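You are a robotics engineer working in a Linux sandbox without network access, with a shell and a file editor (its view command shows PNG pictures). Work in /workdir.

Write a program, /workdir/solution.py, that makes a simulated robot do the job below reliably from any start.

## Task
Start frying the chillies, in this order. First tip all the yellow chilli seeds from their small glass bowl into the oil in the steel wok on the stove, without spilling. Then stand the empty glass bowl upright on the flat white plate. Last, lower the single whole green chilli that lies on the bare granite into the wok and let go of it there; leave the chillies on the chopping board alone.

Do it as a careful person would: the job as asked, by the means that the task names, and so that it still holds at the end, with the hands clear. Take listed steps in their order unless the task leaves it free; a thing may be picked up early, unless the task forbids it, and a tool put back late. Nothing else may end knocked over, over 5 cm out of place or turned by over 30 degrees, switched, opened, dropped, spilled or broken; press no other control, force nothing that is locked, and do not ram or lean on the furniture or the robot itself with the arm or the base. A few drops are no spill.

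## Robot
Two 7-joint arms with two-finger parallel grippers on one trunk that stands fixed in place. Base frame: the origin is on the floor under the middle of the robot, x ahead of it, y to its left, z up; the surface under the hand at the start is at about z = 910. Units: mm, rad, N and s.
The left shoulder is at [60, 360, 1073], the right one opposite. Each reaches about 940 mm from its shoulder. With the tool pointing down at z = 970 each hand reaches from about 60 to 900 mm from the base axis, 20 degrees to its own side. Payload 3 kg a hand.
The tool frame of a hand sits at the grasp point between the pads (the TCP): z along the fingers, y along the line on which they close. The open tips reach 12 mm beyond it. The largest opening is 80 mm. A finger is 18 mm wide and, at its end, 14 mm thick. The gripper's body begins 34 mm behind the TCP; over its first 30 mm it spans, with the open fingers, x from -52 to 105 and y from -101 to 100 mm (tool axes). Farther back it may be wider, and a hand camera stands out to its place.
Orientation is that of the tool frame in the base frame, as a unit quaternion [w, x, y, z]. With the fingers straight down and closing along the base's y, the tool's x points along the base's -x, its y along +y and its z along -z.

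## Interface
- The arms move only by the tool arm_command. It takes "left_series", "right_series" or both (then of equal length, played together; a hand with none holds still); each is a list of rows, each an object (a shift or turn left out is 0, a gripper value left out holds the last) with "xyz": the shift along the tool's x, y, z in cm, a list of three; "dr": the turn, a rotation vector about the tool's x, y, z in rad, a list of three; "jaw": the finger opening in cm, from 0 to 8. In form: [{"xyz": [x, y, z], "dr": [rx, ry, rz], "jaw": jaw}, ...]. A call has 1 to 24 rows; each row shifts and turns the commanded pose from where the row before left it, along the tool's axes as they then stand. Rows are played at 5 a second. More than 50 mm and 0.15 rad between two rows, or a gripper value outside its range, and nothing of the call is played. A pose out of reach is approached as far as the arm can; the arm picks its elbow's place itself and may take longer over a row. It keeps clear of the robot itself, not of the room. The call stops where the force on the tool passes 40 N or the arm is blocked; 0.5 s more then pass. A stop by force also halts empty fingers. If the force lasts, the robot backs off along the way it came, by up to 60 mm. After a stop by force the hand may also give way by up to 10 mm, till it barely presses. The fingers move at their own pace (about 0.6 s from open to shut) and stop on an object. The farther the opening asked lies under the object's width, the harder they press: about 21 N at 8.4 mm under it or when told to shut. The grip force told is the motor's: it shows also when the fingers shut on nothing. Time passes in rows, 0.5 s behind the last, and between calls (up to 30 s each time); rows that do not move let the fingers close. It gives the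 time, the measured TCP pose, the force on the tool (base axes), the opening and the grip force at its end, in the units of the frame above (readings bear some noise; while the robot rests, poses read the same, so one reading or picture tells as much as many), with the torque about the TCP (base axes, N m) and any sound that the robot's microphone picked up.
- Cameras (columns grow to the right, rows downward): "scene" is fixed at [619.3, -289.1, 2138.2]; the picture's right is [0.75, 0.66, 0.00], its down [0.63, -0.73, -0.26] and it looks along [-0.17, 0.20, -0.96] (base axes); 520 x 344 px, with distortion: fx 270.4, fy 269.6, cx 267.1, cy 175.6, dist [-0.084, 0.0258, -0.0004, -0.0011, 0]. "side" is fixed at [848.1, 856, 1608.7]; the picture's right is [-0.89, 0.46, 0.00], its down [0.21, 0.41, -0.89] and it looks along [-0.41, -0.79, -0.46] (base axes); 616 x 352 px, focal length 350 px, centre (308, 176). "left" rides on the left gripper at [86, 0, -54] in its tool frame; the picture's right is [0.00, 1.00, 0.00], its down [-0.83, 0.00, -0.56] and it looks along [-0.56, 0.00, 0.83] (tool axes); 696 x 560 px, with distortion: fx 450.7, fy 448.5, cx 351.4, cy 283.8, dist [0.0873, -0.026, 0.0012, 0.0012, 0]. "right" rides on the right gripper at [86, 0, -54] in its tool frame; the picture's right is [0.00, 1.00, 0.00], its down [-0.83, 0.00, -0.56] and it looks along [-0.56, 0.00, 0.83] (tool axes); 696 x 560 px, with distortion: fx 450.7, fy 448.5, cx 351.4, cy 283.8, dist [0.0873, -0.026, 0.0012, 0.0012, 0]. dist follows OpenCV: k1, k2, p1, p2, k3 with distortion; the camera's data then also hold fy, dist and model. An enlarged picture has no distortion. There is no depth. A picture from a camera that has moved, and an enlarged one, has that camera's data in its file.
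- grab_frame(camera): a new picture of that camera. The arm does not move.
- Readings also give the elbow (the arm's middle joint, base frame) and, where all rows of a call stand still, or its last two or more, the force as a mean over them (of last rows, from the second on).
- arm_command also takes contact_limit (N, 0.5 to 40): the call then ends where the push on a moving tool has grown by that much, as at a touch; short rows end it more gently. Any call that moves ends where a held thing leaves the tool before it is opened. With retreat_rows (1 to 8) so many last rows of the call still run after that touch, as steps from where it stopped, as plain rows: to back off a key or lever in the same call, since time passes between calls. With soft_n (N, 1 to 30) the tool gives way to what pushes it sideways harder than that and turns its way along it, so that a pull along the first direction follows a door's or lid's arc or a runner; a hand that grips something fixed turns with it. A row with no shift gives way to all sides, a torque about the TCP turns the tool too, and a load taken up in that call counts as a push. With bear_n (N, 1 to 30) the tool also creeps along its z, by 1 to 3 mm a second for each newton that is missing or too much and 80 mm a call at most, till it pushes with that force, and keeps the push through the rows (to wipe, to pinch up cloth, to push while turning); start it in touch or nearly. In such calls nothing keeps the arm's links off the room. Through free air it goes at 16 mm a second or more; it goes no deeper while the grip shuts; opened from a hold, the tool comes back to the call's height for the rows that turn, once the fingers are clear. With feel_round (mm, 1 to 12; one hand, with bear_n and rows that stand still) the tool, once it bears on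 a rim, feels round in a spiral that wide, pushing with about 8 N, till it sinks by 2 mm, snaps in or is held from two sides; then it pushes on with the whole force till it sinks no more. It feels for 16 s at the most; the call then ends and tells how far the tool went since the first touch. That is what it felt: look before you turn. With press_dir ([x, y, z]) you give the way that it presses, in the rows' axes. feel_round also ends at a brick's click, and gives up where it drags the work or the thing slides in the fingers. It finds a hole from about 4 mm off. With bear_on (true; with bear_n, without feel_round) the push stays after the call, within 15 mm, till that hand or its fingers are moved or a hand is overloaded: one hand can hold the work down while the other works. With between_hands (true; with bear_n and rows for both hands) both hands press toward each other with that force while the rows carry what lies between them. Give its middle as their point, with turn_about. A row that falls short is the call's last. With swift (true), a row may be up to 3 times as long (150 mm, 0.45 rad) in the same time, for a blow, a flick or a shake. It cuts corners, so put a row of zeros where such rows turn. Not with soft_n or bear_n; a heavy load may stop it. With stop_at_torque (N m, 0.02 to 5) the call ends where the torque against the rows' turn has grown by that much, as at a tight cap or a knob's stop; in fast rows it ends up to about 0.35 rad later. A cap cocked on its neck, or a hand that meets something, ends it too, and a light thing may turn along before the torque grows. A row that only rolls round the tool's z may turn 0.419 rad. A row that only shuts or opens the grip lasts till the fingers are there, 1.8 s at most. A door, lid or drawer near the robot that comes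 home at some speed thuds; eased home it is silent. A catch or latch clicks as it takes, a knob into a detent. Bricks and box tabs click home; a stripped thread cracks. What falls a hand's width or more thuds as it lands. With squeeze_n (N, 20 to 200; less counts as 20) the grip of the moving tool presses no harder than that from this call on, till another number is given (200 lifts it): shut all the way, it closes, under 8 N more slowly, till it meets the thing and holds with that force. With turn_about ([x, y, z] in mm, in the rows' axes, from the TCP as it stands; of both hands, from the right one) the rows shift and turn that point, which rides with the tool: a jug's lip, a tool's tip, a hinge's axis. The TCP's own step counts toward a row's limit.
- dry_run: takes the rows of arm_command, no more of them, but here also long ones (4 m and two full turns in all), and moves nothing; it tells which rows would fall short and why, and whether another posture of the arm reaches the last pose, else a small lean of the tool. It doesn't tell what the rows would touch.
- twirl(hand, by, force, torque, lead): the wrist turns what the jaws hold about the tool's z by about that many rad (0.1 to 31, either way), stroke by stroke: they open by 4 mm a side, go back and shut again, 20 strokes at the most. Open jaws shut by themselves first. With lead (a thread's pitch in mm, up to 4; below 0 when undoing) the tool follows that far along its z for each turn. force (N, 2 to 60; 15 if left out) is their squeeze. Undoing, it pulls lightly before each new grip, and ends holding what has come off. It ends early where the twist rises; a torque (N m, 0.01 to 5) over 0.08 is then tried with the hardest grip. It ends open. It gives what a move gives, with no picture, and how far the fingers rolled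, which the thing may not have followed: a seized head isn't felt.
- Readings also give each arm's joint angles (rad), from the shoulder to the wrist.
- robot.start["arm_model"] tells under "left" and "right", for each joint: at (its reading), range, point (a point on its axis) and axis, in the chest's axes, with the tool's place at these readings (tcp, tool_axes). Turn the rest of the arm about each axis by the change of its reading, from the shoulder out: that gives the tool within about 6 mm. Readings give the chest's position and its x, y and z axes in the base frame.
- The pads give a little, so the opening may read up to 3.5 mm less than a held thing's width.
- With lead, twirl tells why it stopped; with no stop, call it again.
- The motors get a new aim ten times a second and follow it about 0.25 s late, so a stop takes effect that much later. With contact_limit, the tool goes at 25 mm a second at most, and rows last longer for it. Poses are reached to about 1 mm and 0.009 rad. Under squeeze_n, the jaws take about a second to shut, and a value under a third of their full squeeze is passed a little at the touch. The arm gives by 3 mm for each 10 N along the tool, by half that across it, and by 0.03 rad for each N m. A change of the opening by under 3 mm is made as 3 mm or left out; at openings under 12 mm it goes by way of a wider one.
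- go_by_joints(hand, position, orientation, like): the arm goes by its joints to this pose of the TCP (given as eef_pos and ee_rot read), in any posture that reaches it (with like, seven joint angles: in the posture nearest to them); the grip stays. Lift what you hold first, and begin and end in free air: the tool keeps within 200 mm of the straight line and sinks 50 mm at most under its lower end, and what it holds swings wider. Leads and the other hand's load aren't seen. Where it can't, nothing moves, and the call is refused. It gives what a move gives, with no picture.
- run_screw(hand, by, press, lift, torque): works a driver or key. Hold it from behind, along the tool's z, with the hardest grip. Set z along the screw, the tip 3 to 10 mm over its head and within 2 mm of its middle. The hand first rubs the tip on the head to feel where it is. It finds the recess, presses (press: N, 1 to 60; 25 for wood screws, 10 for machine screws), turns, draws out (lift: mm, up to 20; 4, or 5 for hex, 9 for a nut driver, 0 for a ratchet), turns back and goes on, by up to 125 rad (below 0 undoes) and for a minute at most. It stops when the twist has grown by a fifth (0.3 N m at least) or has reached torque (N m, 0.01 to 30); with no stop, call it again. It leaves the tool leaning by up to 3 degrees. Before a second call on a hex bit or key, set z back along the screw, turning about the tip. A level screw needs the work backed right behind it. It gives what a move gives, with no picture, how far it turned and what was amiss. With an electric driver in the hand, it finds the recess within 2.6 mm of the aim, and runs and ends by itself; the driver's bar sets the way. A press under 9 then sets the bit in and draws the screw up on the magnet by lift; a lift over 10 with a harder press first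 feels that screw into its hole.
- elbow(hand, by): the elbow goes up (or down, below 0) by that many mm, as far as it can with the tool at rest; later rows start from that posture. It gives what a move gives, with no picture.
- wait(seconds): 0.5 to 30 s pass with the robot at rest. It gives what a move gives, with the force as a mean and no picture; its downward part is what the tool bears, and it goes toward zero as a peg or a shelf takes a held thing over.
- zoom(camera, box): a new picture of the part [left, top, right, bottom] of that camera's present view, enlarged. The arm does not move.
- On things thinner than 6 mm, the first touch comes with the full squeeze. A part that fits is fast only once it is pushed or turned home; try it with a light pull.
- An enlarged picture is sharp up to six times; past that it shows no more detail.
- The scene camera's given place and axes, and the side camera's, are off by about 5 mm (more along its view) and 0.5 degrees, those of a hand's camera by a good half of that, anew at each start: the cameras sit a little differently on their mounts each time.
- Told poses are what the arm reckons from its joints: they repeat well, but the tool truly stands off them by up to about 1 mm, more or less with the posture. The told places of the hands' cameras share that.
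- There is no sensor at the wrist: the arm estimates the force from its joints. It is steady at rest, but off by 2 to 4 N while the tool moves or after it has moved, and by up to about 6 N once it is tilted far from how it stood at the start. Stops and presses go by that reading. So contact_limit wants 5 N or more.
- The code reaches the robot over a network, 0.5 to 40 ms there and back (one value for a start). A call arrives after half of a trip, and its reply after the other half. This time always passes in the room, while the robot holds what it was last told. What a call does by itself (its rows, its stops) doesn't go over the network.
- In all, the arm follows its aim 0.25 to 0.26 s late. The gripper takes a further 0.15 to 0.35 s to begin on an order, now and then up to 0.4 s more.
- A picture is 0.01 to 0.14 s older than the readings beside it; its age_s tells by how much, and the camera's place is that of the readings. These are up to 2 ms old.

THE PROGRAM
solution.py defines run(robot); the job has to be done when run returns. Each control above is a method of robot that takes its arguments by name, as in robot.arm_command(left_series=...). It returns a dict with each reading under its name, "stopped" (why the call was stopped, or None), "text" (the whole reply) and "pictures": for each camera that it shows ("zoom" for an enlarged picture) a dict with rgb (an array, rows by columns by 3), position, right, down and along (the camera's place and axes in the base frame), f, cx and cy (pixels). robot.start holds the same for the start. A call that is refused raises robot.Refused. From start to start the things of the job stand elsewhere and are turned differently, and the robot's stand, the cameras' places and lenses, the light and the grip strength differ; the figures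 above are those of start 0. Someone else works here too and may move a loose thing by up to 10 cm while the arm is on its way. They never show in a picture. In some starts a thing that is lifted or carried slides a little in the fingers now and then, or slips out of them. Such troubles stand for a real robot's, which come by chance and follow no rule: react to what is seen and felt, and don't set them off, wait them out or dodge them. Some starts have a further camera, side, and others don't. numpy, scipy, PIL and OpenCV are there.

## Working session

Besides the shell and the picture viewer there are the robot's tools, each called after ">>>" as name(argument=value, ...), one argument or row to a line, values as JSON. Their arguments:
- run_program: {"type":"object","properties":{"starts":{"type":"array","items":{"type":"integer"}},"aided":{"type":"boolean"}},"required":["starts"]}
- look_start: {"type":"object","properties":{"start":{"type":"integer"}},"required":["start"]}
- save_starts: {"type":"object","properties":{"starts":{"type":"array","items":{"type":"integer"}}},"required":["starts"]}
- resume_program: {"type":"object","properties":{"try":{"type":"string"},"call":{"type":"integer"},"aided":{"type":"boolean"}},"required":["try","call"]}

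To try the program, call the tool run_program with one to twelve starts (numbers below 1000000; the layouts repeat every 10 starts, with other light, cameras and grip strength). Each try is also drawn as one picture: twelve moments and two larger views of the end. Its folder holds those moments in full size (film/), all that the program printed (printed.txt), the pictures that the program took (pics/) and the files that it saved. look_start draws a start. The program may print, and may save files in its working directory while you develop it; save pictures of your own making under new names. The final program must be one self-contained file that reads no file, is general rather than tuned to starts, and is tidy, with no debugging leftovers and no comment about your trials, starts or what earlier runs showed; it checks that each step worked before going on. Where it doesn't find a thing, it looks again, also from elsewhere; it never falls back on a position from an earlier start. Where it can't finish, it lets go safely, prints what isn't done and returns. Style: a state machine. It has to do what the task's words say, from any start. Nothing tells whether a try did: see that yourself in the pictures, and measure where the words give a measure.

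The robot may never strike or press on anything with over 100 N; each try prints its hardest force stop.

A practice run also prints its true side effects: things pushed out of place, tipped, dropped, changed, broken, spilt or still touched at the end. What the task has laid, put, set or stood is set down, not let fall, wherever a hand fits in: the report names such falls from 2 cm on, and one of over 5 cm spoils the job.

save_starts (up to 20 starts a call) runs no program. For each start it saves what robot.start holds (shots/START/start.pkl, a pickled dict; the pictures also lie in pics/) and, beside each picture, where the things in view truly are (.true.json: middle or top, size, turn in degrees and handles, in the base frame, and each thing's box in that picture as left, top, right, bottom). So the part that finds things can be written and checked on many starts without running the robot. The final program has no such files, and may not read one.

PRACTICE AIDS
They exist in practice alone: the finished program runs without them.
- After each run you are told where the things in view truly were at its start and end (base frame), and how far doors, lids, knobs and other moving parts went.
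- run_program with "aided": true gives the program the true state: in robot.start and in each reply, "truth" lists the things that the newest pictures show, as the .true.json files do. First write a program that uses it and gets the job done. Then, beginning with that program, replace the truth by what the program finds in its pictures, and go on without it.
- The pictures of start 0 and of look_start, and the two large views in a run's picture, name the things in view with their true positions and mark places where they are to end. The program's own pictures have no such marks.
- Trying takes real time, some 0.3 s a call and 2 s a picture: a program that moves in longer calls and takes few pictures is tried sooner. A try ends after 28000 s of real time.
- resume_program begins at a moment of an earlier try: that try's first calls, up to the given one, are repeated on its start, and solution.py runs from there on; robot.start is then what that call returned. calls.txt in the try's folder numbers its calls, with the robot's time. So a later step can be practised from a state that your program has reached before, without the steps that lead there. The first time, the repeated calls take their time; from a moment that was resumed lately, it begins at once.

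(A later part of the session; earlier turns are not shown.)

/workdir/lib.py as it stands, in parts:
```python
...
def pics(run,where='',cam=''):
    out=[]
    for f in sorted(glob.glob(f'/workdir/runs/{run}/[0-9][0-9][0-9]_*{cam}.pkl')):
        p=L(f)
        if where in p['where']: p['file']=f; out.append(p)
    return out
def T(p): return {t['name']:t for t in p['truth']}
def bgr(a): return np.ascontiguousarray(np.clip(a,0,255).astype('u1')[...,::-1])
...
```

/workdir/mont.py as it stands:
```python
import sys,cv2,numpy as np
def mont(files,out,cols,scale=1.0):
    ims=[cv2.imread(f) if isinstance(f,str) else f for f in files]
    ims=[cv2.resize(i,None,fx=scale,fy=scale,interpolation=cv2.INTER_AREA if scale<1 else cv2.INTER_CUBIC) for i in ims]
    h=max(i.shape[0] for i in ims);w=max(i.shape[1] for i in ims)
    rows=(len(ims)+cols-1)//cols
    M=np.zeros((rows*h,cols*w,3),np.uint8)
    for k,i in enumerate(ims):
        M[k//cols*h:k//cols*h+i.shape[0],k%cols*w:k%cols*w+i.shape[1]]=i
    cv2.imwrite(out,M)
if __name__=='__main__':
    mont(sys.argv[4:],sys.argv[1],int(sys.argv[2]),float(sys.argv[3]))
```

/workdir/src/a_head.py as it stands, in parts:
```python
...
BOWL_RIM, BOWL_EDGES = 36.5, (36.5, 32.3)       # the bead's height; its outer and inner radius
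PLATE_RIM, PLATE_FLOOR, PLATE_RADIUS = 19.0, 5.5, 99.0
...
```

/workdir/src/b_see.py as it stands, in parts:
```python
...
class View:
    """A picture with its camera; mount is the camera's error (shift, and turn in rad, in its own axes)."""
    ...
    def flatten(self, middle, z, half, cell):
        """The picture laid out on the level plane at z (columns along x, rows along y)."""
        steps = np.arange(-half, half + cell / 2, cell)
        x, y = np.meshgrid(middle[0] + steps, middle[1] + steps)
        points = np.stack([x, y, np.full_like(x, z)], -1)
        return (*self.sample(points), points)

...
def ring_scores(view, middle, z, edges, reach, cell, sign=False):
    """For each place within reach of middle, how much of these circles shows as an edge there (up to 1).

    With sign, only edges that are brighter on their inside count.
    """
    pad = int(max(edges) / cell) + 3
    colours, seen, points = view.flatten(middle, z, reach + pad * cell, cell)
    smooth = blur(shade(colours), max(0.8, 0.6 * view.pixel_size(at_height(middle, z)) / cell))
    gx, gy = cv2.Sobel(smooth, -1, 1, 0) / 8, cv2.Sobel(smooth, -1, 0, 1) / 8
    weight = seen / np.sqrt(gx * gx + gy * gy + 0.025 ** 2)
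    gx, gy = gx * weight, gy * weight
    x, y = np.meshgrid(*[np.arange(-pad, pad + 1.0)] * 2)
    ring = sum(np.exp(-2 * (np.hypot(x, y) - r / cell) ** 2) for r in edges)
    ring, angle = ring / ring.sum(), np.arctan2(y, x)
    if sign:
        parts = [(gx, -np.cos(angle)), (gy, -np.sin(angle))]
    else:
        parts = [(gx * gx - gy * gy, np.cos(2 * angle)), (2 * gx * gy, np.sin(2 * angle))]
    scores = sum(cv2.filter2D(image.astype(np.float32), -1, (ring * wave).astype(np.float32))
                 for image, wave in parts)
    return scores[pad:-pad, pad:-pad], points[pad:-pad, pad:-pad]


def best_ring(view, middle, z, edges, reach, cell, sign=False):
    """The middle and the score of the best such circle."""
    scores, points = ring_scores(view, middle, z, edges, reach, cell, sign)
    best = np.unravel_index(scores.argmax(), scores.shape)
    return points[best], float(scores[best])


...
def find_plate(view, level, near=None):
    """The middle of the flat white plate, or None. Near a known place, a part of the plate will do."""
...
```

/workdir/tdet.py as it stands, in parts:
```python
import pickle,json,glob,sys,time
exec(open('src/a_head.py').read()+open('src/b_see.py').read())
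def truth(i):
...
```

```bash
cd /workdir && cat > t2.py <<'E'
from lib import *
ims=[]
for run in ['008_start1','008_start2','008_start6','008_start7','008_start9']:
    for p in pics(run,'check_bowl')[:3]:
        v=View(p); t=T(p); pl=find_plate(v,910.,np.array(t['serving plate']['centre']))
        b=np.array(t['chilli seed bowl']['centre']) if 'chilli seed bowl' in t else None
        r=None if pl is None else best_ring(v,pl,910+PLATE_FLOOR+BOWL_RIM,BOWL_EDGES,45.,1.2)
        r2=None if r is None else best_ring(v,r[0],910+PLATE_FLOOR+BOWL_RIM,BOWL_EDGES,3.,.4)
        print(run,pl,b,r2,v.eye)
        c,s,_=v.flatten(np.array(t['serving plate']['centre']),952,120,0.8); ims.append(bgr(c))
cv2.imwrite('v/a.png',np.vstack([np.hstack(ims[i:i+5]) for i in (0,5)]))
E
python3 t2.py; cut -c1-330 runs/008_start3/log.txt | sed -n 28,75p
```

```text
008_start1 None [477. 362. 935.] None [ 356.9  361.5 1388.9]
008_start1 [474. 361. 929.] [477. 362. 935.] (array([475.2, 361. , 952. ]), 0.3401636481285095) [ 415.9  359.8 1389.3]
008_start2 [450. 482. 929.] [449. 486. 935.] (array([449.2, 482. , 952. ]), 0.24549436569213867) [ 335.4  449.8 1390.9]
008_start2 [450. 482. 929.] [449. 486. 935.] (array([449.6, 483.2, 952. ]), 0.24006018042564392) [ 392.4  454.5 1389.1]
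008_start2 [450. 482. 929.] [449. 486. 935.] (array([448.8, 482. , 952. ]), 0.2597429156303406) [ 339.4  392.2 1390.3]
008_start6 [473. 419. 929.] [473. 421. 935.] (array([474.2, 420.2, 952. ]), 0.28346148133277893) [ 354.1  402.8 1388. ]
008_start6 [473. 419. 929.] [473. 421. 935.] (array([473.4, 419. , 952. ]), 0.28369244933128357) [ 414.   403.5 1388.5]
008_start6 [472. 418. 929.] [473. 421. 935.] (array([472.8, 419.2, 952. ]), 0.3156571388244629) [ 352.6  347.  1387.1]
008_start7 [378. 447. 929.] [377. 446. 935.] (array([377.6, 447.4, 952. ]), 0.27191537618637085) [ 329.9  433.8 1390.6]
008_start7 [378. 447. 929.] [377. 446. 935.] (array([377.2, 447.4, 952. ]), 0.26149022579193115) [ 333.8  421.5 1389.5]
008_start7 [378. 446. 929.] [377. 446. 935.] (array([377.6, 446.8, 952. ]), 0.26660388708114624) [ 339.1  365.5 1389.5]
008_start9 None [428. 373. 935.] None [ 339.9  369.  1390.1]
008_start9 [424. 375. 929.] [428. 373. 935.] (array([424.8, 376.2, 952. ]), 0.2821342647075653) [ 369.3  369.6 1390.3]
008_start9 [425. 375. 929.] [428. 373. 935.] (array([426.2, 376.2, 952. ]), 0.2566324770450592) [ 335.3  309.5 1390.3]
28 find_bowl/survey/look_from/look PIC left [('chilli seed ', [801.0, 54.0, 929.0], -63.0, 0), ('steel kadai', [622.0, -210.0, 1076.0], -89.0, 0), ('serving plat', [366.0, 382.0, 920.0], -2.0, 0), ('chilli', [402.0, 198.0, 920.0], 63.0, 0)]
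29 t=44.6 find_bowl/survey/look_from {'left_series': 8} p=[818.2, 129.5, 1247.4] F=[-1.3, 0.8, -0.1] w=80.1/0.0 q=[0.27, 0.62, 0.02, 0.86, 0.03, 1.23, -2.82]  
30 find_bowl/survey/look_from/look PIC left [('chilli seed ', [801.0, 54.0, 929.0], -63.0, 0), ('steel kadai', [622.0, -210.0, 1076.0], -89.0, 0), ('serving plat', [366.0, 382.0, 920.0], -2.0, 0), ('chilli', [402.0, 198.0, 920.0], 63.0, 0)]
31 t=46.4 find_bowl/survey/look_from {'left_series': 6} p=[755.9, 47.4, 1236.1] F=[-0.2, 2.8, -0.9] w=80.1/0.0 q=[0.69, 0.53, -0.25, 1.06, -0.38, 1.24, -2.08]  
32 find_bowl/survey/look_from/look PIC left [('chilli seed ', [801.0, 54.0, 929.0], -63.0, 0), ('steel kadai', [622.0, -210.0, 1076.0], -89.0, 0), ('serving plat', [366.0, 382.0, 920.0], -2.0, 0), ('chilli', [402.0, 198.0, 920.0], 63.0, 0)]
33 t=48.1 find_bowl/survey/look_from {'left_series': 6} p=[757.1, -20.7, 1240.6] F=[-0.3, 3.5, -1.5] w=80.1/0.0 q=[0.68, 0.68, -0.14, 0.82, -0.42, 1.29, -2.63]  
34 find_bowl/survey/look_from/look PIC left [('chilli seed ', [801.0, 54.0, 929.0], -63.0, 0), ('steel kadai', [622.0, -210.0, 1076.0], -89.0, 0), ('serving plat', [366.0, 382.0, 920.0], -2.0, 0), ('chilli', [402.0, 198.0, 920.0], 63.0, 0), ('steel skimme', [558.0, -265.0, 1103.0], -142.0, 10)]
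35 t=50.2 find_bowl/survey/look_from {'left_series': 7} p=[657.6, -64.2, 1229.5] F=[-2.0, 3.2, -1.2] w=80.1/0.1 q=[1.06, 0.49, -0.32, 1.24, -0.87, 1.34, -1.7]  
36 find_bowl/survey/look_from/look PIC left [('chilli seed ', [801.0, 54.0, 929.0], -63.0, 0), ('steel kadai', [622.0, -210.0, 1076.0], -89.0, 0), ('serving plat', [366.0, 382.0, 920.0], -2.0, 0), ('chilli', [402.0, 198.0, 920.0], 63.0, 0), ('steel skimme', [558.0, -265.0, 1103.0], -142.0, 10)]
37 t=62.1 take_bowl/set_jaw {'left_series': 1, 'squeeze_n': 25.0} p=[657.7, -64.1, 1229.4] F=[-1.9, 3.4, -1.1] w=80.1/0.1 q=[1.06, 0.49, -0.32, 1.24, -0.87, 1.34, -1.7]  
38 t=64.8 take_bowl/come_down/go_over {'left_series': 6} p=[499.7, 47.8, 1309.2] F=[-1.0, 4.5, -0.4] w=80.1/0.1 q=[1.19, -0.16, -0.23, 1.86, -1.04, 1.52, -1.6]  
39 t=67.7 take_bowl/come_down/go_over/go_by_joints {'hand': 'left', 'position': [569.4791461669547, 180.92793619955404, 1239.640880542569], 'like': [-0.09405567268300433, -0.23454364687698265, 0.3563448230054127, 1.9492958838358543, 0.20734556405509552, 1.1797464245978604, -0.4925445284418341], 'orientation': [0.1226544996484655
40 t=None take_bowl/come_down/go_over {'left_series': 3} p=None F=None w=None/None q=[]  
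41 t=83.0 take_bowl/come_down/go/move {'left_series': 14, 'contact_limit': 10.0} p=[800.4, 54.1, 986.6] F=[0.6, 2.0, -2.3] w=80.1/0.0 q=[0.19, 0.79, 0.28, 1.2, -0.14, 0.92, -0.26]  
42 take_bowl/look PIC left [('chilli seed ', [801.0, 54.0, 929.0], -63.0, 0), ('steel kadai', [622.0, -210.0, 1076.0], -89.0, 0), ('serving plat', [366.0, 382.0, 920.0], -2.0, 0), ('chilli', [402.0, 198.0, 920.0], 63.0, 0)]
43 t=85.6 take_bowl/take/go/move {'left_series': 3, 'contact_limit': 6.0} p=[800.0, 56.5, 940.9] F=[0.1, 0.3, -0.3] w=80.1/0.1 q=[0.19, 0.84, 0.27, 1.25, -0.15, 0.83, -0.26]  
44 t=86.9 take_bowl/take/set_jaw {'left_series': 1, 'squeeze_n': 25.0} p=[800.0, 56.5, 940.9] F=[0.1, 0.2, -0.3] w=70.7/23.5 q=[0.19, 0.83, 0.27, 1.25, -0.15, 0.83, -0.26]  
45 t=91.8 take_bowl/take/back_out/move {'left_series': 22} p=[644.8, 154.6, 1157.2] F=[0.0, 0.5, -1.5] w=70.7/22.9 q=[-0.06, 0.04, 0.38, 1.87, 0.09, 0.99, -0.42]  
46 t=94.0 take_bowl/take/back_out/move {'left_series': 8} p=[569.0, 180.5, 1240.0] F=[-1.0, 1.7, -1.9] w=70.7/23.3 q=[-0.07, -0.23, 0.34, 1.95, 0.2, 1.18, -0.49]  
47 t=99.0 pour/go/move {'left_series': 22} p=[519.5, 65.1, 1237.4] F=[-0.2, 0.8, -2.2] w=70.7/23.3 q=[0.14, -0.03, 0.33, 1.68, 0.26, 1.53, -1.75]  
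48 t=103.7 pour/go/move {'left_series': 20} p=[472.5, -40.5, 1234.9] F=[-1.1, 1.8, -1.3] w=70.7/23.3 q=[0.32, 0.28, 0.52, 1.28, -0.04, 1.86, -2.74]  
49 pour/wok_has_moved/look PIC right [('chilli seed ', [471.0, -39.0, 1223.0], 132.0, 0), ('steel kadai', [622.0, -210.0, 1076.0], -89.0, 0), ('serving plat', [366.0, 382.0, 920.0], -2.0, 0), ('chilli', [402.0, 198.0, 920.0], 63.0, 0), ('steel skimme', [558.0, -265.0, 1103.0], -142.0, 10)]
50 pour/look PIC left [('chilli seed ', [471.0, -40.0, 1224.0], 132.0, 0), ('steel kadai', [622.0, -210.0, 1076.0], -89.0, 0), ('serving plat', [366.0, 382.0, 920.0], -2.0, 0), ('chilli', [402.0, 198.0, 920.0], 63.0, 0), ('steel skimme', [558.0, -265.0, 1103.0], -142.0, 10)]
51 t=108.7 pour/move {'left_series': 22} p=[607.6, -206.8, 1155.6] F=[-0.8, 3.2, -1.9] w=70.7/23.6 q=[0.53, 0.46, 0.36, 1.48, -0.67, 0.66, -2.35]  
52 t=113.6 pour/move {'left_series': 22} p=[584.2, -195.9, 1167.0] F=[-1.0, 4.4, -4.2] w=70.7/23.1 q=[0.82, 0.31, 0.03, 1.72, -2.26, 0.53, -0.77]  
53 t=116.0 pour/move {'left_series': 9} p=[574.5, -191.4, 1198.7] F=[-2.4, 5.3, -4.5] w=70.3/23.1 q=[0.85, 0.27, 0.05, 1.84, -2.54, 0.87, -0.52]  
54 t=118.0 pour/wait {'seconds': 1.5} p=[574.8, -191.3, 1198.5] F=[-2.3, 5.2, -4.5] w=70.3/23.4 q=[0.85, 0.27, 0.05, 1.84, -2.54, 0.87, -0.52]  
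55 t=123.0 pour/back_out/move {'left_series': 22} p=[600.8, -203.9, 1162.0] F=[-0.9, 2.2, -4.9] w=70.3/23.6 q=[0.67, 0.38, 0.14, 1.63, -1.19, 0.35, -1.82]  
56 t=128.0 pour/back_out/move {'left_series': 22} p=[552.2, -120.8, 1203.8] F=[-0.2, 1.0, -1.2] w=70.3/22.7 q=[0.4, 0.39, 0.51, 1.27, -0.24, 1.41, -2.68]  
57 t=130.1 pour/back_out/move {'left_series': 8} p=[471.7, -39.5, 1234.1] F=[-0.6, -0.4, -0.5] w=70.3/23.3 q=[0.31, 0.28, 0.53, 1.28, -0.04, 1.85, -2.74]  
58 pour/look PIC left [('chilli seed ', [470.0, -38.0, 1223.0], 132.0, 1), ('steel kadai', [622.0, -210.0, 1076.0], -89.0, 0), ('serving plat', [366.0, 382.0, 920.0], -2.0, 0), ('chilli', [402.0, 198.0, 920.0], 63.0, 0), ('steel skimme', [558.0, -265.0, 1103.0], -142.0, 10)]
59 pour/look PIC right [('chilli seed ', [470.0, -38.0, 1223.0], 132.0, 1), ('steel kadai', [622.0, -210.0, 1076.0], -89.0, 0), ('serving plat', [366.0, 382.0, 920.0], -2.0, 0), ('chilli', [402.0, 198.0, 920.0], 63.0, 0), ('steel skimme', [558.0, -265.0, 1103.0], -142.0, 10)]
60 t=132.0 stand_bowl/go_over {'left_series': 3} p=[448.6, -16.3, 1309.4] F=[-0.2, 1.1, -1.1] w=70.3/22.8 q=[0.31, 0.25, 0.54, 1.12, -0.03, 2.04, -2.74]  
61 t=134.5 stand_bowl/go_over/go_by_joints {'hand': 'left', 'position': [365.78037318062974, 380.19803069460033, 1239.640880542569], 'like': [-0.0642659445224883, -0.5979738146597816, 0.0057474651471518855, 2.170593531249692, -0.011225448960536365, 1.8285874582188812, -3.1982421940382233], 'orientation': [0.00037981546874401207,
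62 t=None stand_bowl/go_over {'left_series': 3} p=None F=None w=None/None q=[]  
63 t=141.7 stand_bowl/go/move {'left_series': 6, 'contact_limit': 10.0} p=[365.4, 381.1, 1070.9] F=[-1.5, 2.2, 1.1] w=70.3/22.7 q=[-0.01, -0.59, -0.04, 2.6, -0.04, 1.4, -3.16]  
64 stand_bowl/look PIC left [('chilli seed ', [363.0, 381.0, 1060.0], 157.0, 1), ('steel kadai', [622.0, -210.0, 1076.0], -89.0, 0), ('serving plat', [366.0, 382.0, 920.0], -2.0, 0), ('chilli', [402.0, 198.0, 920.0], 63.0, 0), ('steel skimme', [558.0, -265.0, 1103.0], -142.0, 10)]
65 t=143.3 recover/wait {'seconds': 1.0} p=[365.6, 381.1, 1071.2] F=[-1.4, 2.2, 1.1] w=70.3/22.8 q=[-0.01, -0.59, -0.04, 2.6, -0.04, 1.4, -3.16]  
66 t=146.2 recover/back_out/move {'left_series': 12} p=[366.0, 380.1, 1239.4] F=[-0.4, 2.1, -1.5] w=70.3/22.9 q=[-0.01, -0.6, -0.03, 2.17, -0.03, 1.83, -3.18]  
67 t=151.2 find_plate/search_views/views_over/look_from {'left_series': 22} p=[380.7, 376.2, 1286.0] F=[-1.0, 0.4, 0.7] w=70.3/23.2 q=[-0.77, -0.68, 0.57, 2.02, 0.02, 1.89, -1.09]  
68 t=153.1 find_plate/search_views/views_over/look_from {'left_series': 7} p=[384.0, 374.8, 1299.2] F=[1.0, 0.7, -0.5] w=70.3/22.5 q=[-1.05, -0.49, 0.77, 1.78, 0.08, 2.22, -0.5]  
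69 find_plate/search_views/views_over/look_from/look PIC left [('chilli seed ', [377.0, 375.0, 1290.0], -37.0, 46), ('steel kadai', [622.0, -210.0, 1076.0], -89.0, 0), ('serving plat', [366.0, 382.0, 920.0], -2.0, 0), ('chilli', [402.0, 198.0, 920.0], 63.0, 0), ('steel skimme', [558.0, -265.0, 1103.0], -142.0, 10)]
70 find_plate/search_views/fixed_views PIC scene [('chilli seed ', [378.0, 375.0, 1290.0], -37.0, 46), ('steel kadai', [622.0, -210.0, 1076.0], -89.0, 0), ('serving plat', [366.0, 382.0, 920.0], -2.0, 0), ('chilli', [402.0, 198.0, 920.0], 63.0, 0), ('steel skimme', [558.0, -265.0, 1103.0], -142.0, 10)]
71 t=157.7 find_plate/survey/look_from {'left_series': 19} p=[139.4, -197.7, 1279.1] F=[-0.2, 0.7, -0.2] w=70.3/23.1 q=[-0.78, -0.61, 1.56, 1.25, 0.81, 2.07, -1.12]  
72 find_plate/survey/look_from/look PIC left [('chilli seed ', [137.0, -195.0, 1268.0], -149.0, 20), ('steel kadai', [622.0, -210.0, 1076.0], -89.0, 0), ('serving plat', [366.0, 382.0, 920.0], -2.0, 0), ('chilli', [402.0, 198.0, 920.0], 63.0, 0), ('steel skimme', [558.0, -265.0, 1103.0], -142.0, 10)]
73 t=160.8 find_plate/survey/look_from {'left_series': 14} p=[120.2, -293.0, 1273.9] F=[0.2, 1.6, -1.3] w=70.3/23.3 q=[-0.61, -0.57, 1.64, 1.37, 0.69, 1.47, -2.24]  left hand out of reach, approached as far as the arm can: row 13 (row 13: the arm would meet the other arm; short by 3.0 mm and 0.052 rad)
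74 find_plate/survey/look_from/look PIC left [('chilli seed ', [121.0, -296.0, 1263.0], 146.0, 22), ('steel kadai', [622.0, -210.0, 1076.0], -89.0, 0), ('serving plat', [366.0, 382.0, 920.0], -2.0, 0), ('chilli', [402.0, 198.0, 920.0], 63.0, 0), ('steel skimme', [558.0, -265.0, 1103.0], -142.0, 10)]
75 t=161.6 find_plate/survey/look_from {'left_series': 9} p=[120.2, -293.0, 1273.9] F=[0.2, 1.5, -1.4] w=70.3/22.9 q=[-0.61, -0.57, 1.64, 1.37, 0.69, 1.47, -2.24]  left hand out of reach, approached as far as the arm can: row 1 (row 1: the arm would meet the other arm; short by 12.0 mm and 0.105 rad)
```

View /workdir/v/a.png

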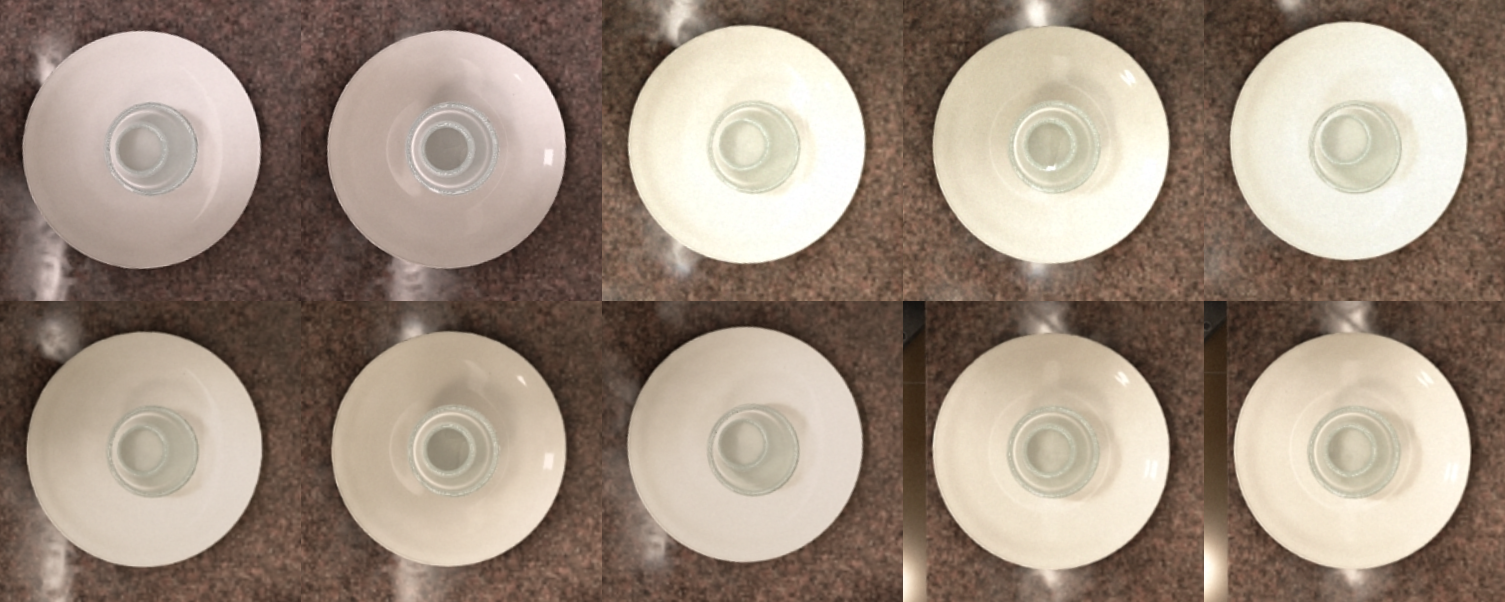

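```bash
cd /workdir && cat > t2.py <<'E'
from lib import *
ims=[]
for run in ['008_start1','008_start2','008_start3','008_start6','008_start7','008_start9']:
    for p in [p for p in pics(run,'stand_bowl')][:1]:
        v=View(p); t=T(p); c=np.array(t['serving plate']['centre']); pl=find_plate(v,910.,c)
        print(run,pl,c,best_ring(v,c,929,[99],130,4.,True),v.eye)
        ims.append(cv2.resize(bgr(p['rgb']),None,fx=.7,fy=.7))
cv2.imwrite('v/a.png',np.vstack([np.hstack(ims[i:i+3]) for i in (0,3)]))
for p in pics('008_start3','find_plate')[6:22]:
    v=View(p,on_hand='left' in p['file']); print(p['file'][-14:],p['where'],find_plate(v,910.),v.eye)
E
python3 t2.py; grep -n STOP runs/008_start3/log.txt | cut -c1-300; grep -n "steel kadai" runs/008_start3/log.txt | sed 's/.*\(PIC [a-z]*\).*\(steel kadai[^)]*\).*/\1 \2/' | uniq -c -f2
```

```text
008_start1 [477. 361. 929.] [475. 362. 920.] (array([481., 360., 929.]), 0.5502588748931885) [ 450.3  267.2 1100.2]
008_start2 [447. 489. 929.] [449. 485. 920.] (array([447., 487., 929.]), 0.5932815670967102) [ 544.9  512.6 1092.5]
008_start3 None [366. 382. 920.] (array([368., 384., 929.]), 0.5264405012130737) [ 462.9  381.8 1100.7]
008_start6 [473. 422. 929.] [472. 420. 920.] (array([474., 426., 929.]), 0.5035523176193237) [ 571.7  419.  1092.1]
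008_start7 [372. 445. 929.] [378. 446. 920.] (array([372., 444., 929.]), 0.6006594896316528) [ 473.6  472.3 1093.1]
008_start9 [431. 371. 929.] [428. 372. 920.] (array([430., 370., 929.]), 0.5058408975601196) [ 529.1  373.2 1076.6]
3/020_left.pkl find_plate/survey/look_from/look [363. 387. 929.] [ 313.5  209.1 1329.9]
3/069_left.pkl find_plate/search_views/views_over/look_from/look None [ 338.9  378.7 1389.9]
/070_scene.pkl find_plate/search_views/fixed_views [ -86. -346.  929.] [ 774.6 -155.7 2168.8]
3/072_left.pkl find_plate/survey/look_from/look None [ 200.1 -130.7 1326.3]
3/074_left.pkl find_plate/survey/look_from/look None [ 204.4 -298.1 1330.7]
3/076_left.pkl find_plate/survey/look_from/look None [ 204.3 -298.1 1330.7]
3/078_left.pkl find_plate/survey/look_from/look None [ 204.3 -298.1 1330.7]
3/080_left.pkl find_plate/survey/look_from/look None [ 204.3 -298.1 1330.7]
3/082_left.pkl find_plate/survey/look_from/look None [ 199.9 -247.3 1329.5]
3/083_side.pkl find_plate/search_views/fixed_views [366. 369. 929.] [  -1.3 1289.2 1483.9]
3/086_left.pkl find_plate/survey/look_from/look None [ 339.5  362.1 1324.3]
3/088_left.pkl find_plate/survey/look_from/look None [ 302.9  537.9 1325.7]
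3/090_left.pkl find_plate/survey/look_from/look None [ 458.8  469.4 1325.1]
3/092_left.pkl find_plate/survey/look_from/look None [ 368.9  361.1 1323.6]
3/094_left.pkl find_plate/survey/look_from/look None [ 459.2  254.  1326. ]
3/096_left.pkl find_plate/survey/look_from/look None [ 305.7  182.1 1324.8]
    153 PIC right steel kadai', [622.0, -210.0, 1076.0], -89.0, 0
```

View /workdir/v/a.png

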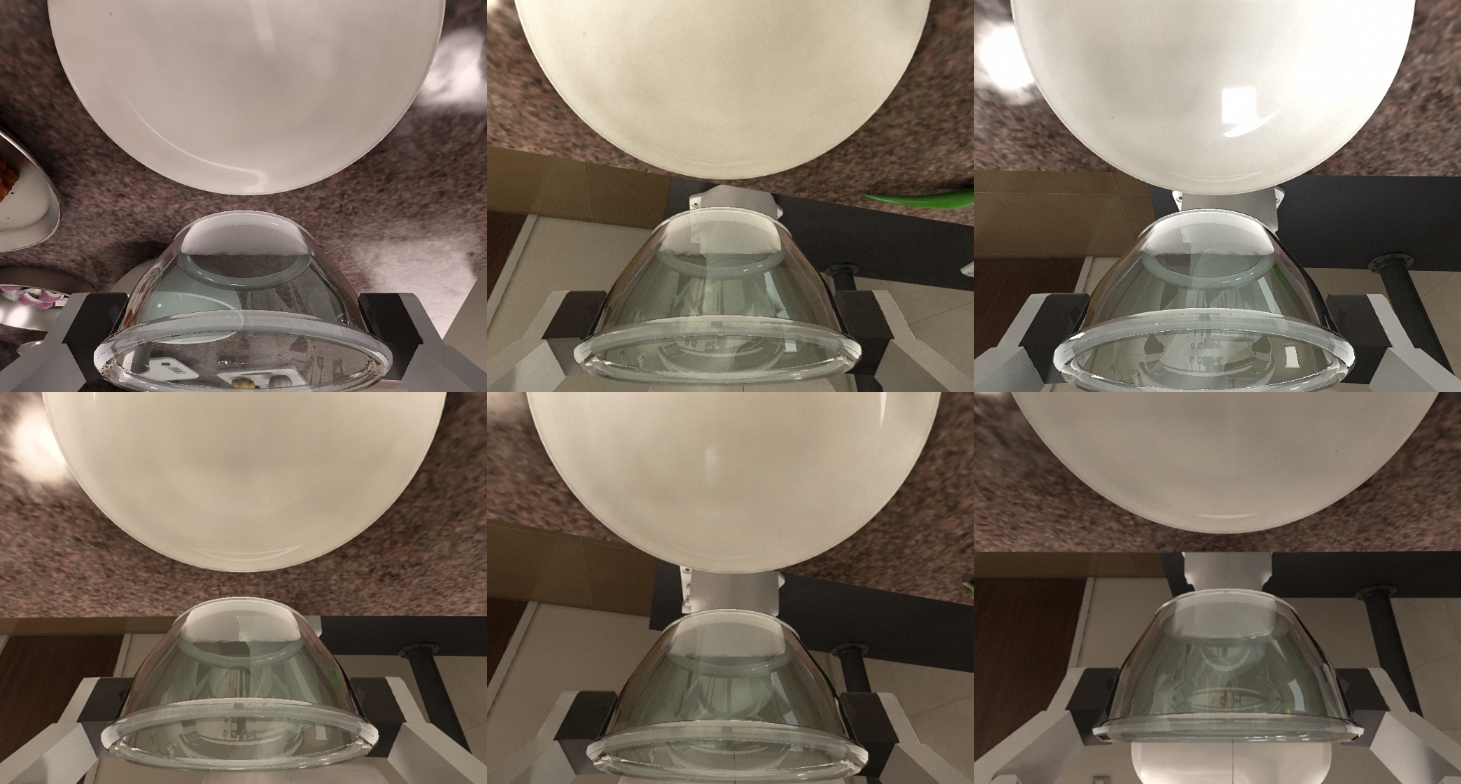

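```bash
cd /workdir && python3 - <<'E'
import re
last=None
for l in open('runs/008_start3/log.txt'):
    m=re.search(r"steel kadai', (\[[^\]]*\]), ([-\d.]+)",l)
    if m and m.groups()!=last: print(l.split()[0],m.groups()); last=m.groups()
E
tail -22 runs/008_start3/log.txt | cut -c1-300 | grep -v PIC
```

```text
2 ('[622.0, -210.0, 1076.0]', '-89.0')
312 t=453.8 find_plate/survey/look_from {'left_series': 8} p=[329.7, 491.6, 1261.5] F=[-0.9, 0.4, 0.2] w=70.0/21.0 q=[-1.29, -0.86, 0.55, 2.17, 0.21, 1.83, -1.75]  
314 t=456.1 find_plate/survey/look_from {'left_series': 8} p=[425.6, 431.1, 1252.2] F=[-0.8, 2.1, -0.8] w=70.0/20.7 q=[-1.02, -0.77, 0.68, 2.15, 0.11, 1.56, -2.22]  
316 t=457.8 find_plate/survey/look_from {'left_series': 6} p=[340.2, 348.1, 1237.6] F=[-2.3, 1.3, -0.3] w=70.0/20.7 q=[-0.58, -1.33, 0.53, 2.61, 0.18, 1.31, -2.5]  
318 t=459.9 find_plate/survey/look_from {'left_series': 7} p=[405.3, 284.6, 1245.5] F=[-0.5, 2.4, -1.4] w=70.0/20.6 q=[-0.47, -1.02, 0.61, 2.42, 0.1, 1.26, -2.86]  
320 t=462.1 find_plate/survey/look_from {'left_series': 8} p=[300.9, 205.1, 1228.9] F=[-1.8, 4.9, -0.9] w=70.0/20.3 q=[-0.37, -1.47, 0.91, 2.5, 0.03, 1.44, -2.16]  
322 t=466.1 find_plate/search_views/views_over/look_from {'left_series': 13} p=[356.7, -9.5, 1307.9] F=[-0.2, 1.7, -0.7] w=70.0/21.3 q=[-1.23, -1.03, 1.05, 1.27, 0.74, 2.38, -0.95]  
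324 t=469.1 find_plate/search_views/views_over/look_from {'left_series': 12} p=[634.5, 373.6, 1307.9] F=[-1.4, -0.3, 0.2] w=70.0/20.7 q=[-2.41, -0.88, 1.48, 0.8, 0.61, 2.24, -0.99]  
326 t=470.7 recover/wait {'seconds': 1.0} p=[634.8, 374.5, 1308.3] F=[-1.1, -0.7, -0.2] w=70.0/20.7 q=[-2.42, -0.88, 1.48, 0.8, 0.61, 2.24, -0.99]  
327 t=472.2 give_up/recover/wait {'seconds': 1.0} p=[634.8, 374.5, 1308.3] F=[-1.1, -0.7, -0.1] w=70.0/20.6 q=[-2.42, -0.88, 1.48, 0.8, 0.61, 2.24, -0.99]  
328 t=475.5 give_up/go/move {'left_series': 14} p=[568.6, 180.8, 1238.9] F=[-0.9, 1.3, -1.9] w=70.0/20.8 q=[-1.4, -0.99, 1.04, 1.87, 1.08, 1.68, -1.04]  
329 t=490.8 give_up/go/move {'left_series': 14, 'contact_limit': 10.0} p=[798.2, 56.1, 985.5] F=[0.0, 1.9, -1.9] w=70.0/20.3 q=[-2.1, -1.26, 1.76, 1.14, 1.39, 1.35, -0.78]  
330 t=493.2 give_up/set_down {'left_series': 6, 'contact_limit': 6.0} p=[800.2, 56.3, 939.9] F=[0.0, 2.0, 0.2] w=69.6/20.7 q=[-2.09, -1.31, 1.8, 1.17, 1.42, 1.28, -0.8]  
331 t=494.3 give_up/set_down/set_jaw {'left_series': 1, 'squeeze_n': 25.0} p=[800.0, 55.5, 938.6] F=[-0.7, 1.9, -1.1] w=79.8/0.1 q=[-2.09, -1.31, 1.8, 1.17, 1.42, 1.28, -0.8]  
332 t=499.3 give_up/set_down/back_out/move {'left_series': 22} p=[645.0, 155.5, 1157.6] F=[-1.1, 0.8, -0.2] w=79.8/0.1 q=[-1.58, -1.0, 1.31, 1.78, 1.18, 1.53, -1.02]  
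333 t=501.5 give_up/set_down/back_out/move {'left_series': 8} p=[570.1, 181.5, 1241.2] F=[0.2, 1.3, -0.6] w=79.8/0.2 q=[-1.4, -0.97, 1.05, 1.85, 1.06, 1.68, -1.02]  
```

View /workdir/runs/008_start3/film.png

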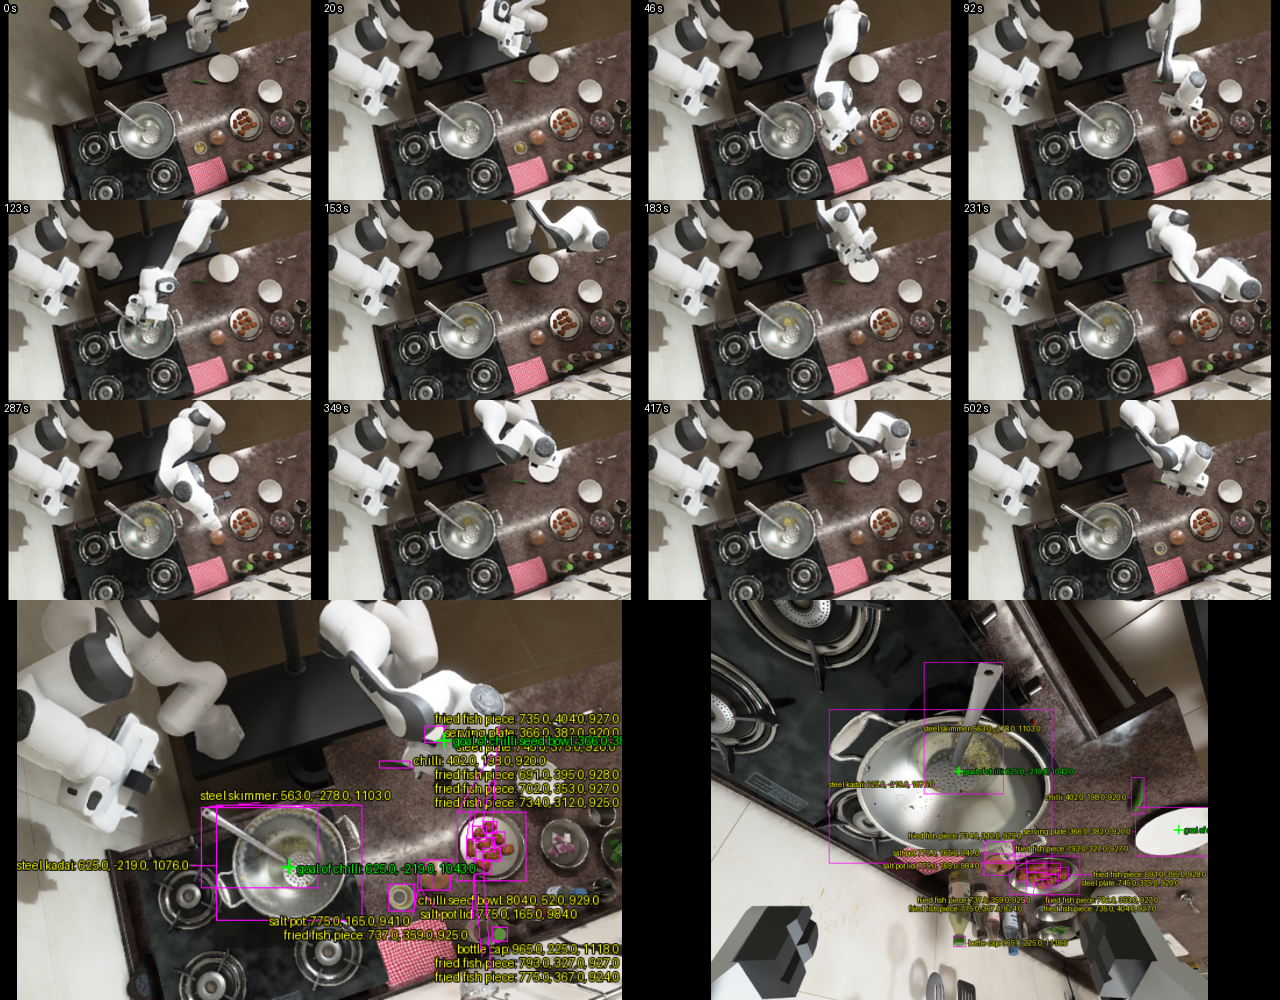

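```bash
cd /workdir && cat > t2.py <<'E'
from lib import *
import lib
src=open('src/b_see.py').read()
for floor in (0.025,0.012,0.006):
    exec(src.replace('0.025 ** 2',f'{floor} ** 2'),lib.__dict__)
    W=[];N=[]
    for run in ['008_start1','008_start2','008_start6','008_start7','008_start9']:
        for where,out in (('check_bowl',W),('find_plate/survey',N)):
            for p in pics(run,where)[:3]:
                v=View(p); c=np.array(T(p)['serving plate']['centre']); z=952
                r=lib.best_ring(v,c,z,BOWL_EDGES,45.,1.2); r=lib.best_ring(v,r[0],z,BOWL_EDGES,3.,.4); out.append(round(r[1],2))
    B=[];G=[]
    for run in ['008_start1','008_start2','008_start6','008_start7','008_start9','008_start3']:
        for p in pics(run,'find_bowl/survey')[:3]:
            v=View(p); c=np.array(T(p)['chilli seed bowl']['centre']); z=946.5
            r=lib.best_ring(v,c,z,BOWL_EDGES,45.,1.2); r=lib.best_ring(v,r[0],z,BOWL_EDGES,3.,.4); B.append(round(r[1],2))
            r=lib.best_ring(v,c+[-130,40,0],z,BOWL_EDGES,45.,1.2); r=lib.best_ring(v,r[0],z,BOWL_EDGES,3.,.4); G.append(round(r[1],2))
    print(floor,'\n with',W,'\n without',N,'\n granite with',B,'\n granite without',G)
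E
python3 t2.py
```

```text
0.025 
 with [0.33, 0.34, 0.25, 0.24, 0.26, 0.28, 0.28, 0.32, 0.27, 0.26, 0.27, 0.28, 0.28, 0.27] 
 without [0.1, 0.1, 0.11, 0.11, 0.1, 0.12, 0.11, 0.11, 0.09, 0.11, 0.12, 0.11, 0.14, 0.13, 0.09] 
 granite with [0.71, 0.74, 0.7, 0.77, 0.76, 0.79, 0.78, 0.84, 0.79, 0.85, 0.8, 0.82, 0.87, 0.85, 0.85, 0.76, 0.74, 0.71] 
 granite without [0.08, 0.08, 0.11, 0.1, 0.12, 0.12, 0.09, 0.08, 0.09, 0.09, 0.11, 0.18, 0.12, 0.12, 0.16, 0.11, 0.08, 0.09]
0.012 
 with [0.55, 0.54, 0.47, 0.43, 0.48, 0.5, 0.49, 0.54, 0.48, 0.47, 0.49, 0.49, 0.5, 0.48] 
 without [0.11, 0.1, 0.1, 0.09, 0.11, 0.12, 0.13, 0.12, 0.11, 0.1, 0.13, 0.13, 0.16, 0.12, 0.12] 
 granite with [0.81, 0.83, 0.79, 0.87, 0.84, 0.86, 0.88, 0.92, 0.87, 0.93, 0.89, 0.89, 0.94, 0.92, 0.94, 0.85, 0.83, 0.82] 
 granite without [0.11, 0.1, 0.16, 0.15, 0.16, 0.17, 0.14, 0.11, 0.11, 0.13, 0.15, 0.27, 0.16, 0.17, 0.22, 0.16, 0.1, 0.12]
0.006 
 with [0.67, 0.68, 0.64, 0.57, 0.64, 0.66, 0.65, 0.71, 0.64, 0.62, 0.66, 0.64, 0.67, 0.64] 
 without [0.12, 0.11, 0.13, 0.12, 0.12, 0.14, 0.12, 0.12, 0.14, 0.09, 0.14, 0.14, 0.17, 0.14, 0.16] 
 granite with [0.84, 0.85, 0.82, 0.9, 0.87, 0.89, 0.91, 0.94, 0.9, 0.96, 0.91, 0.91, 0.96, 0.95, 0.96, 0.88, 0.86, 0.86] 
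 granite without [0.13, 0.11, 0.19, 0.17, 0.19, 0.19, 0.17, 0.13, 0.13, 0.15, 0.17, 0.31, 0.18, 0.19, 0.26, 0.18, 0.12, 0.14]
```

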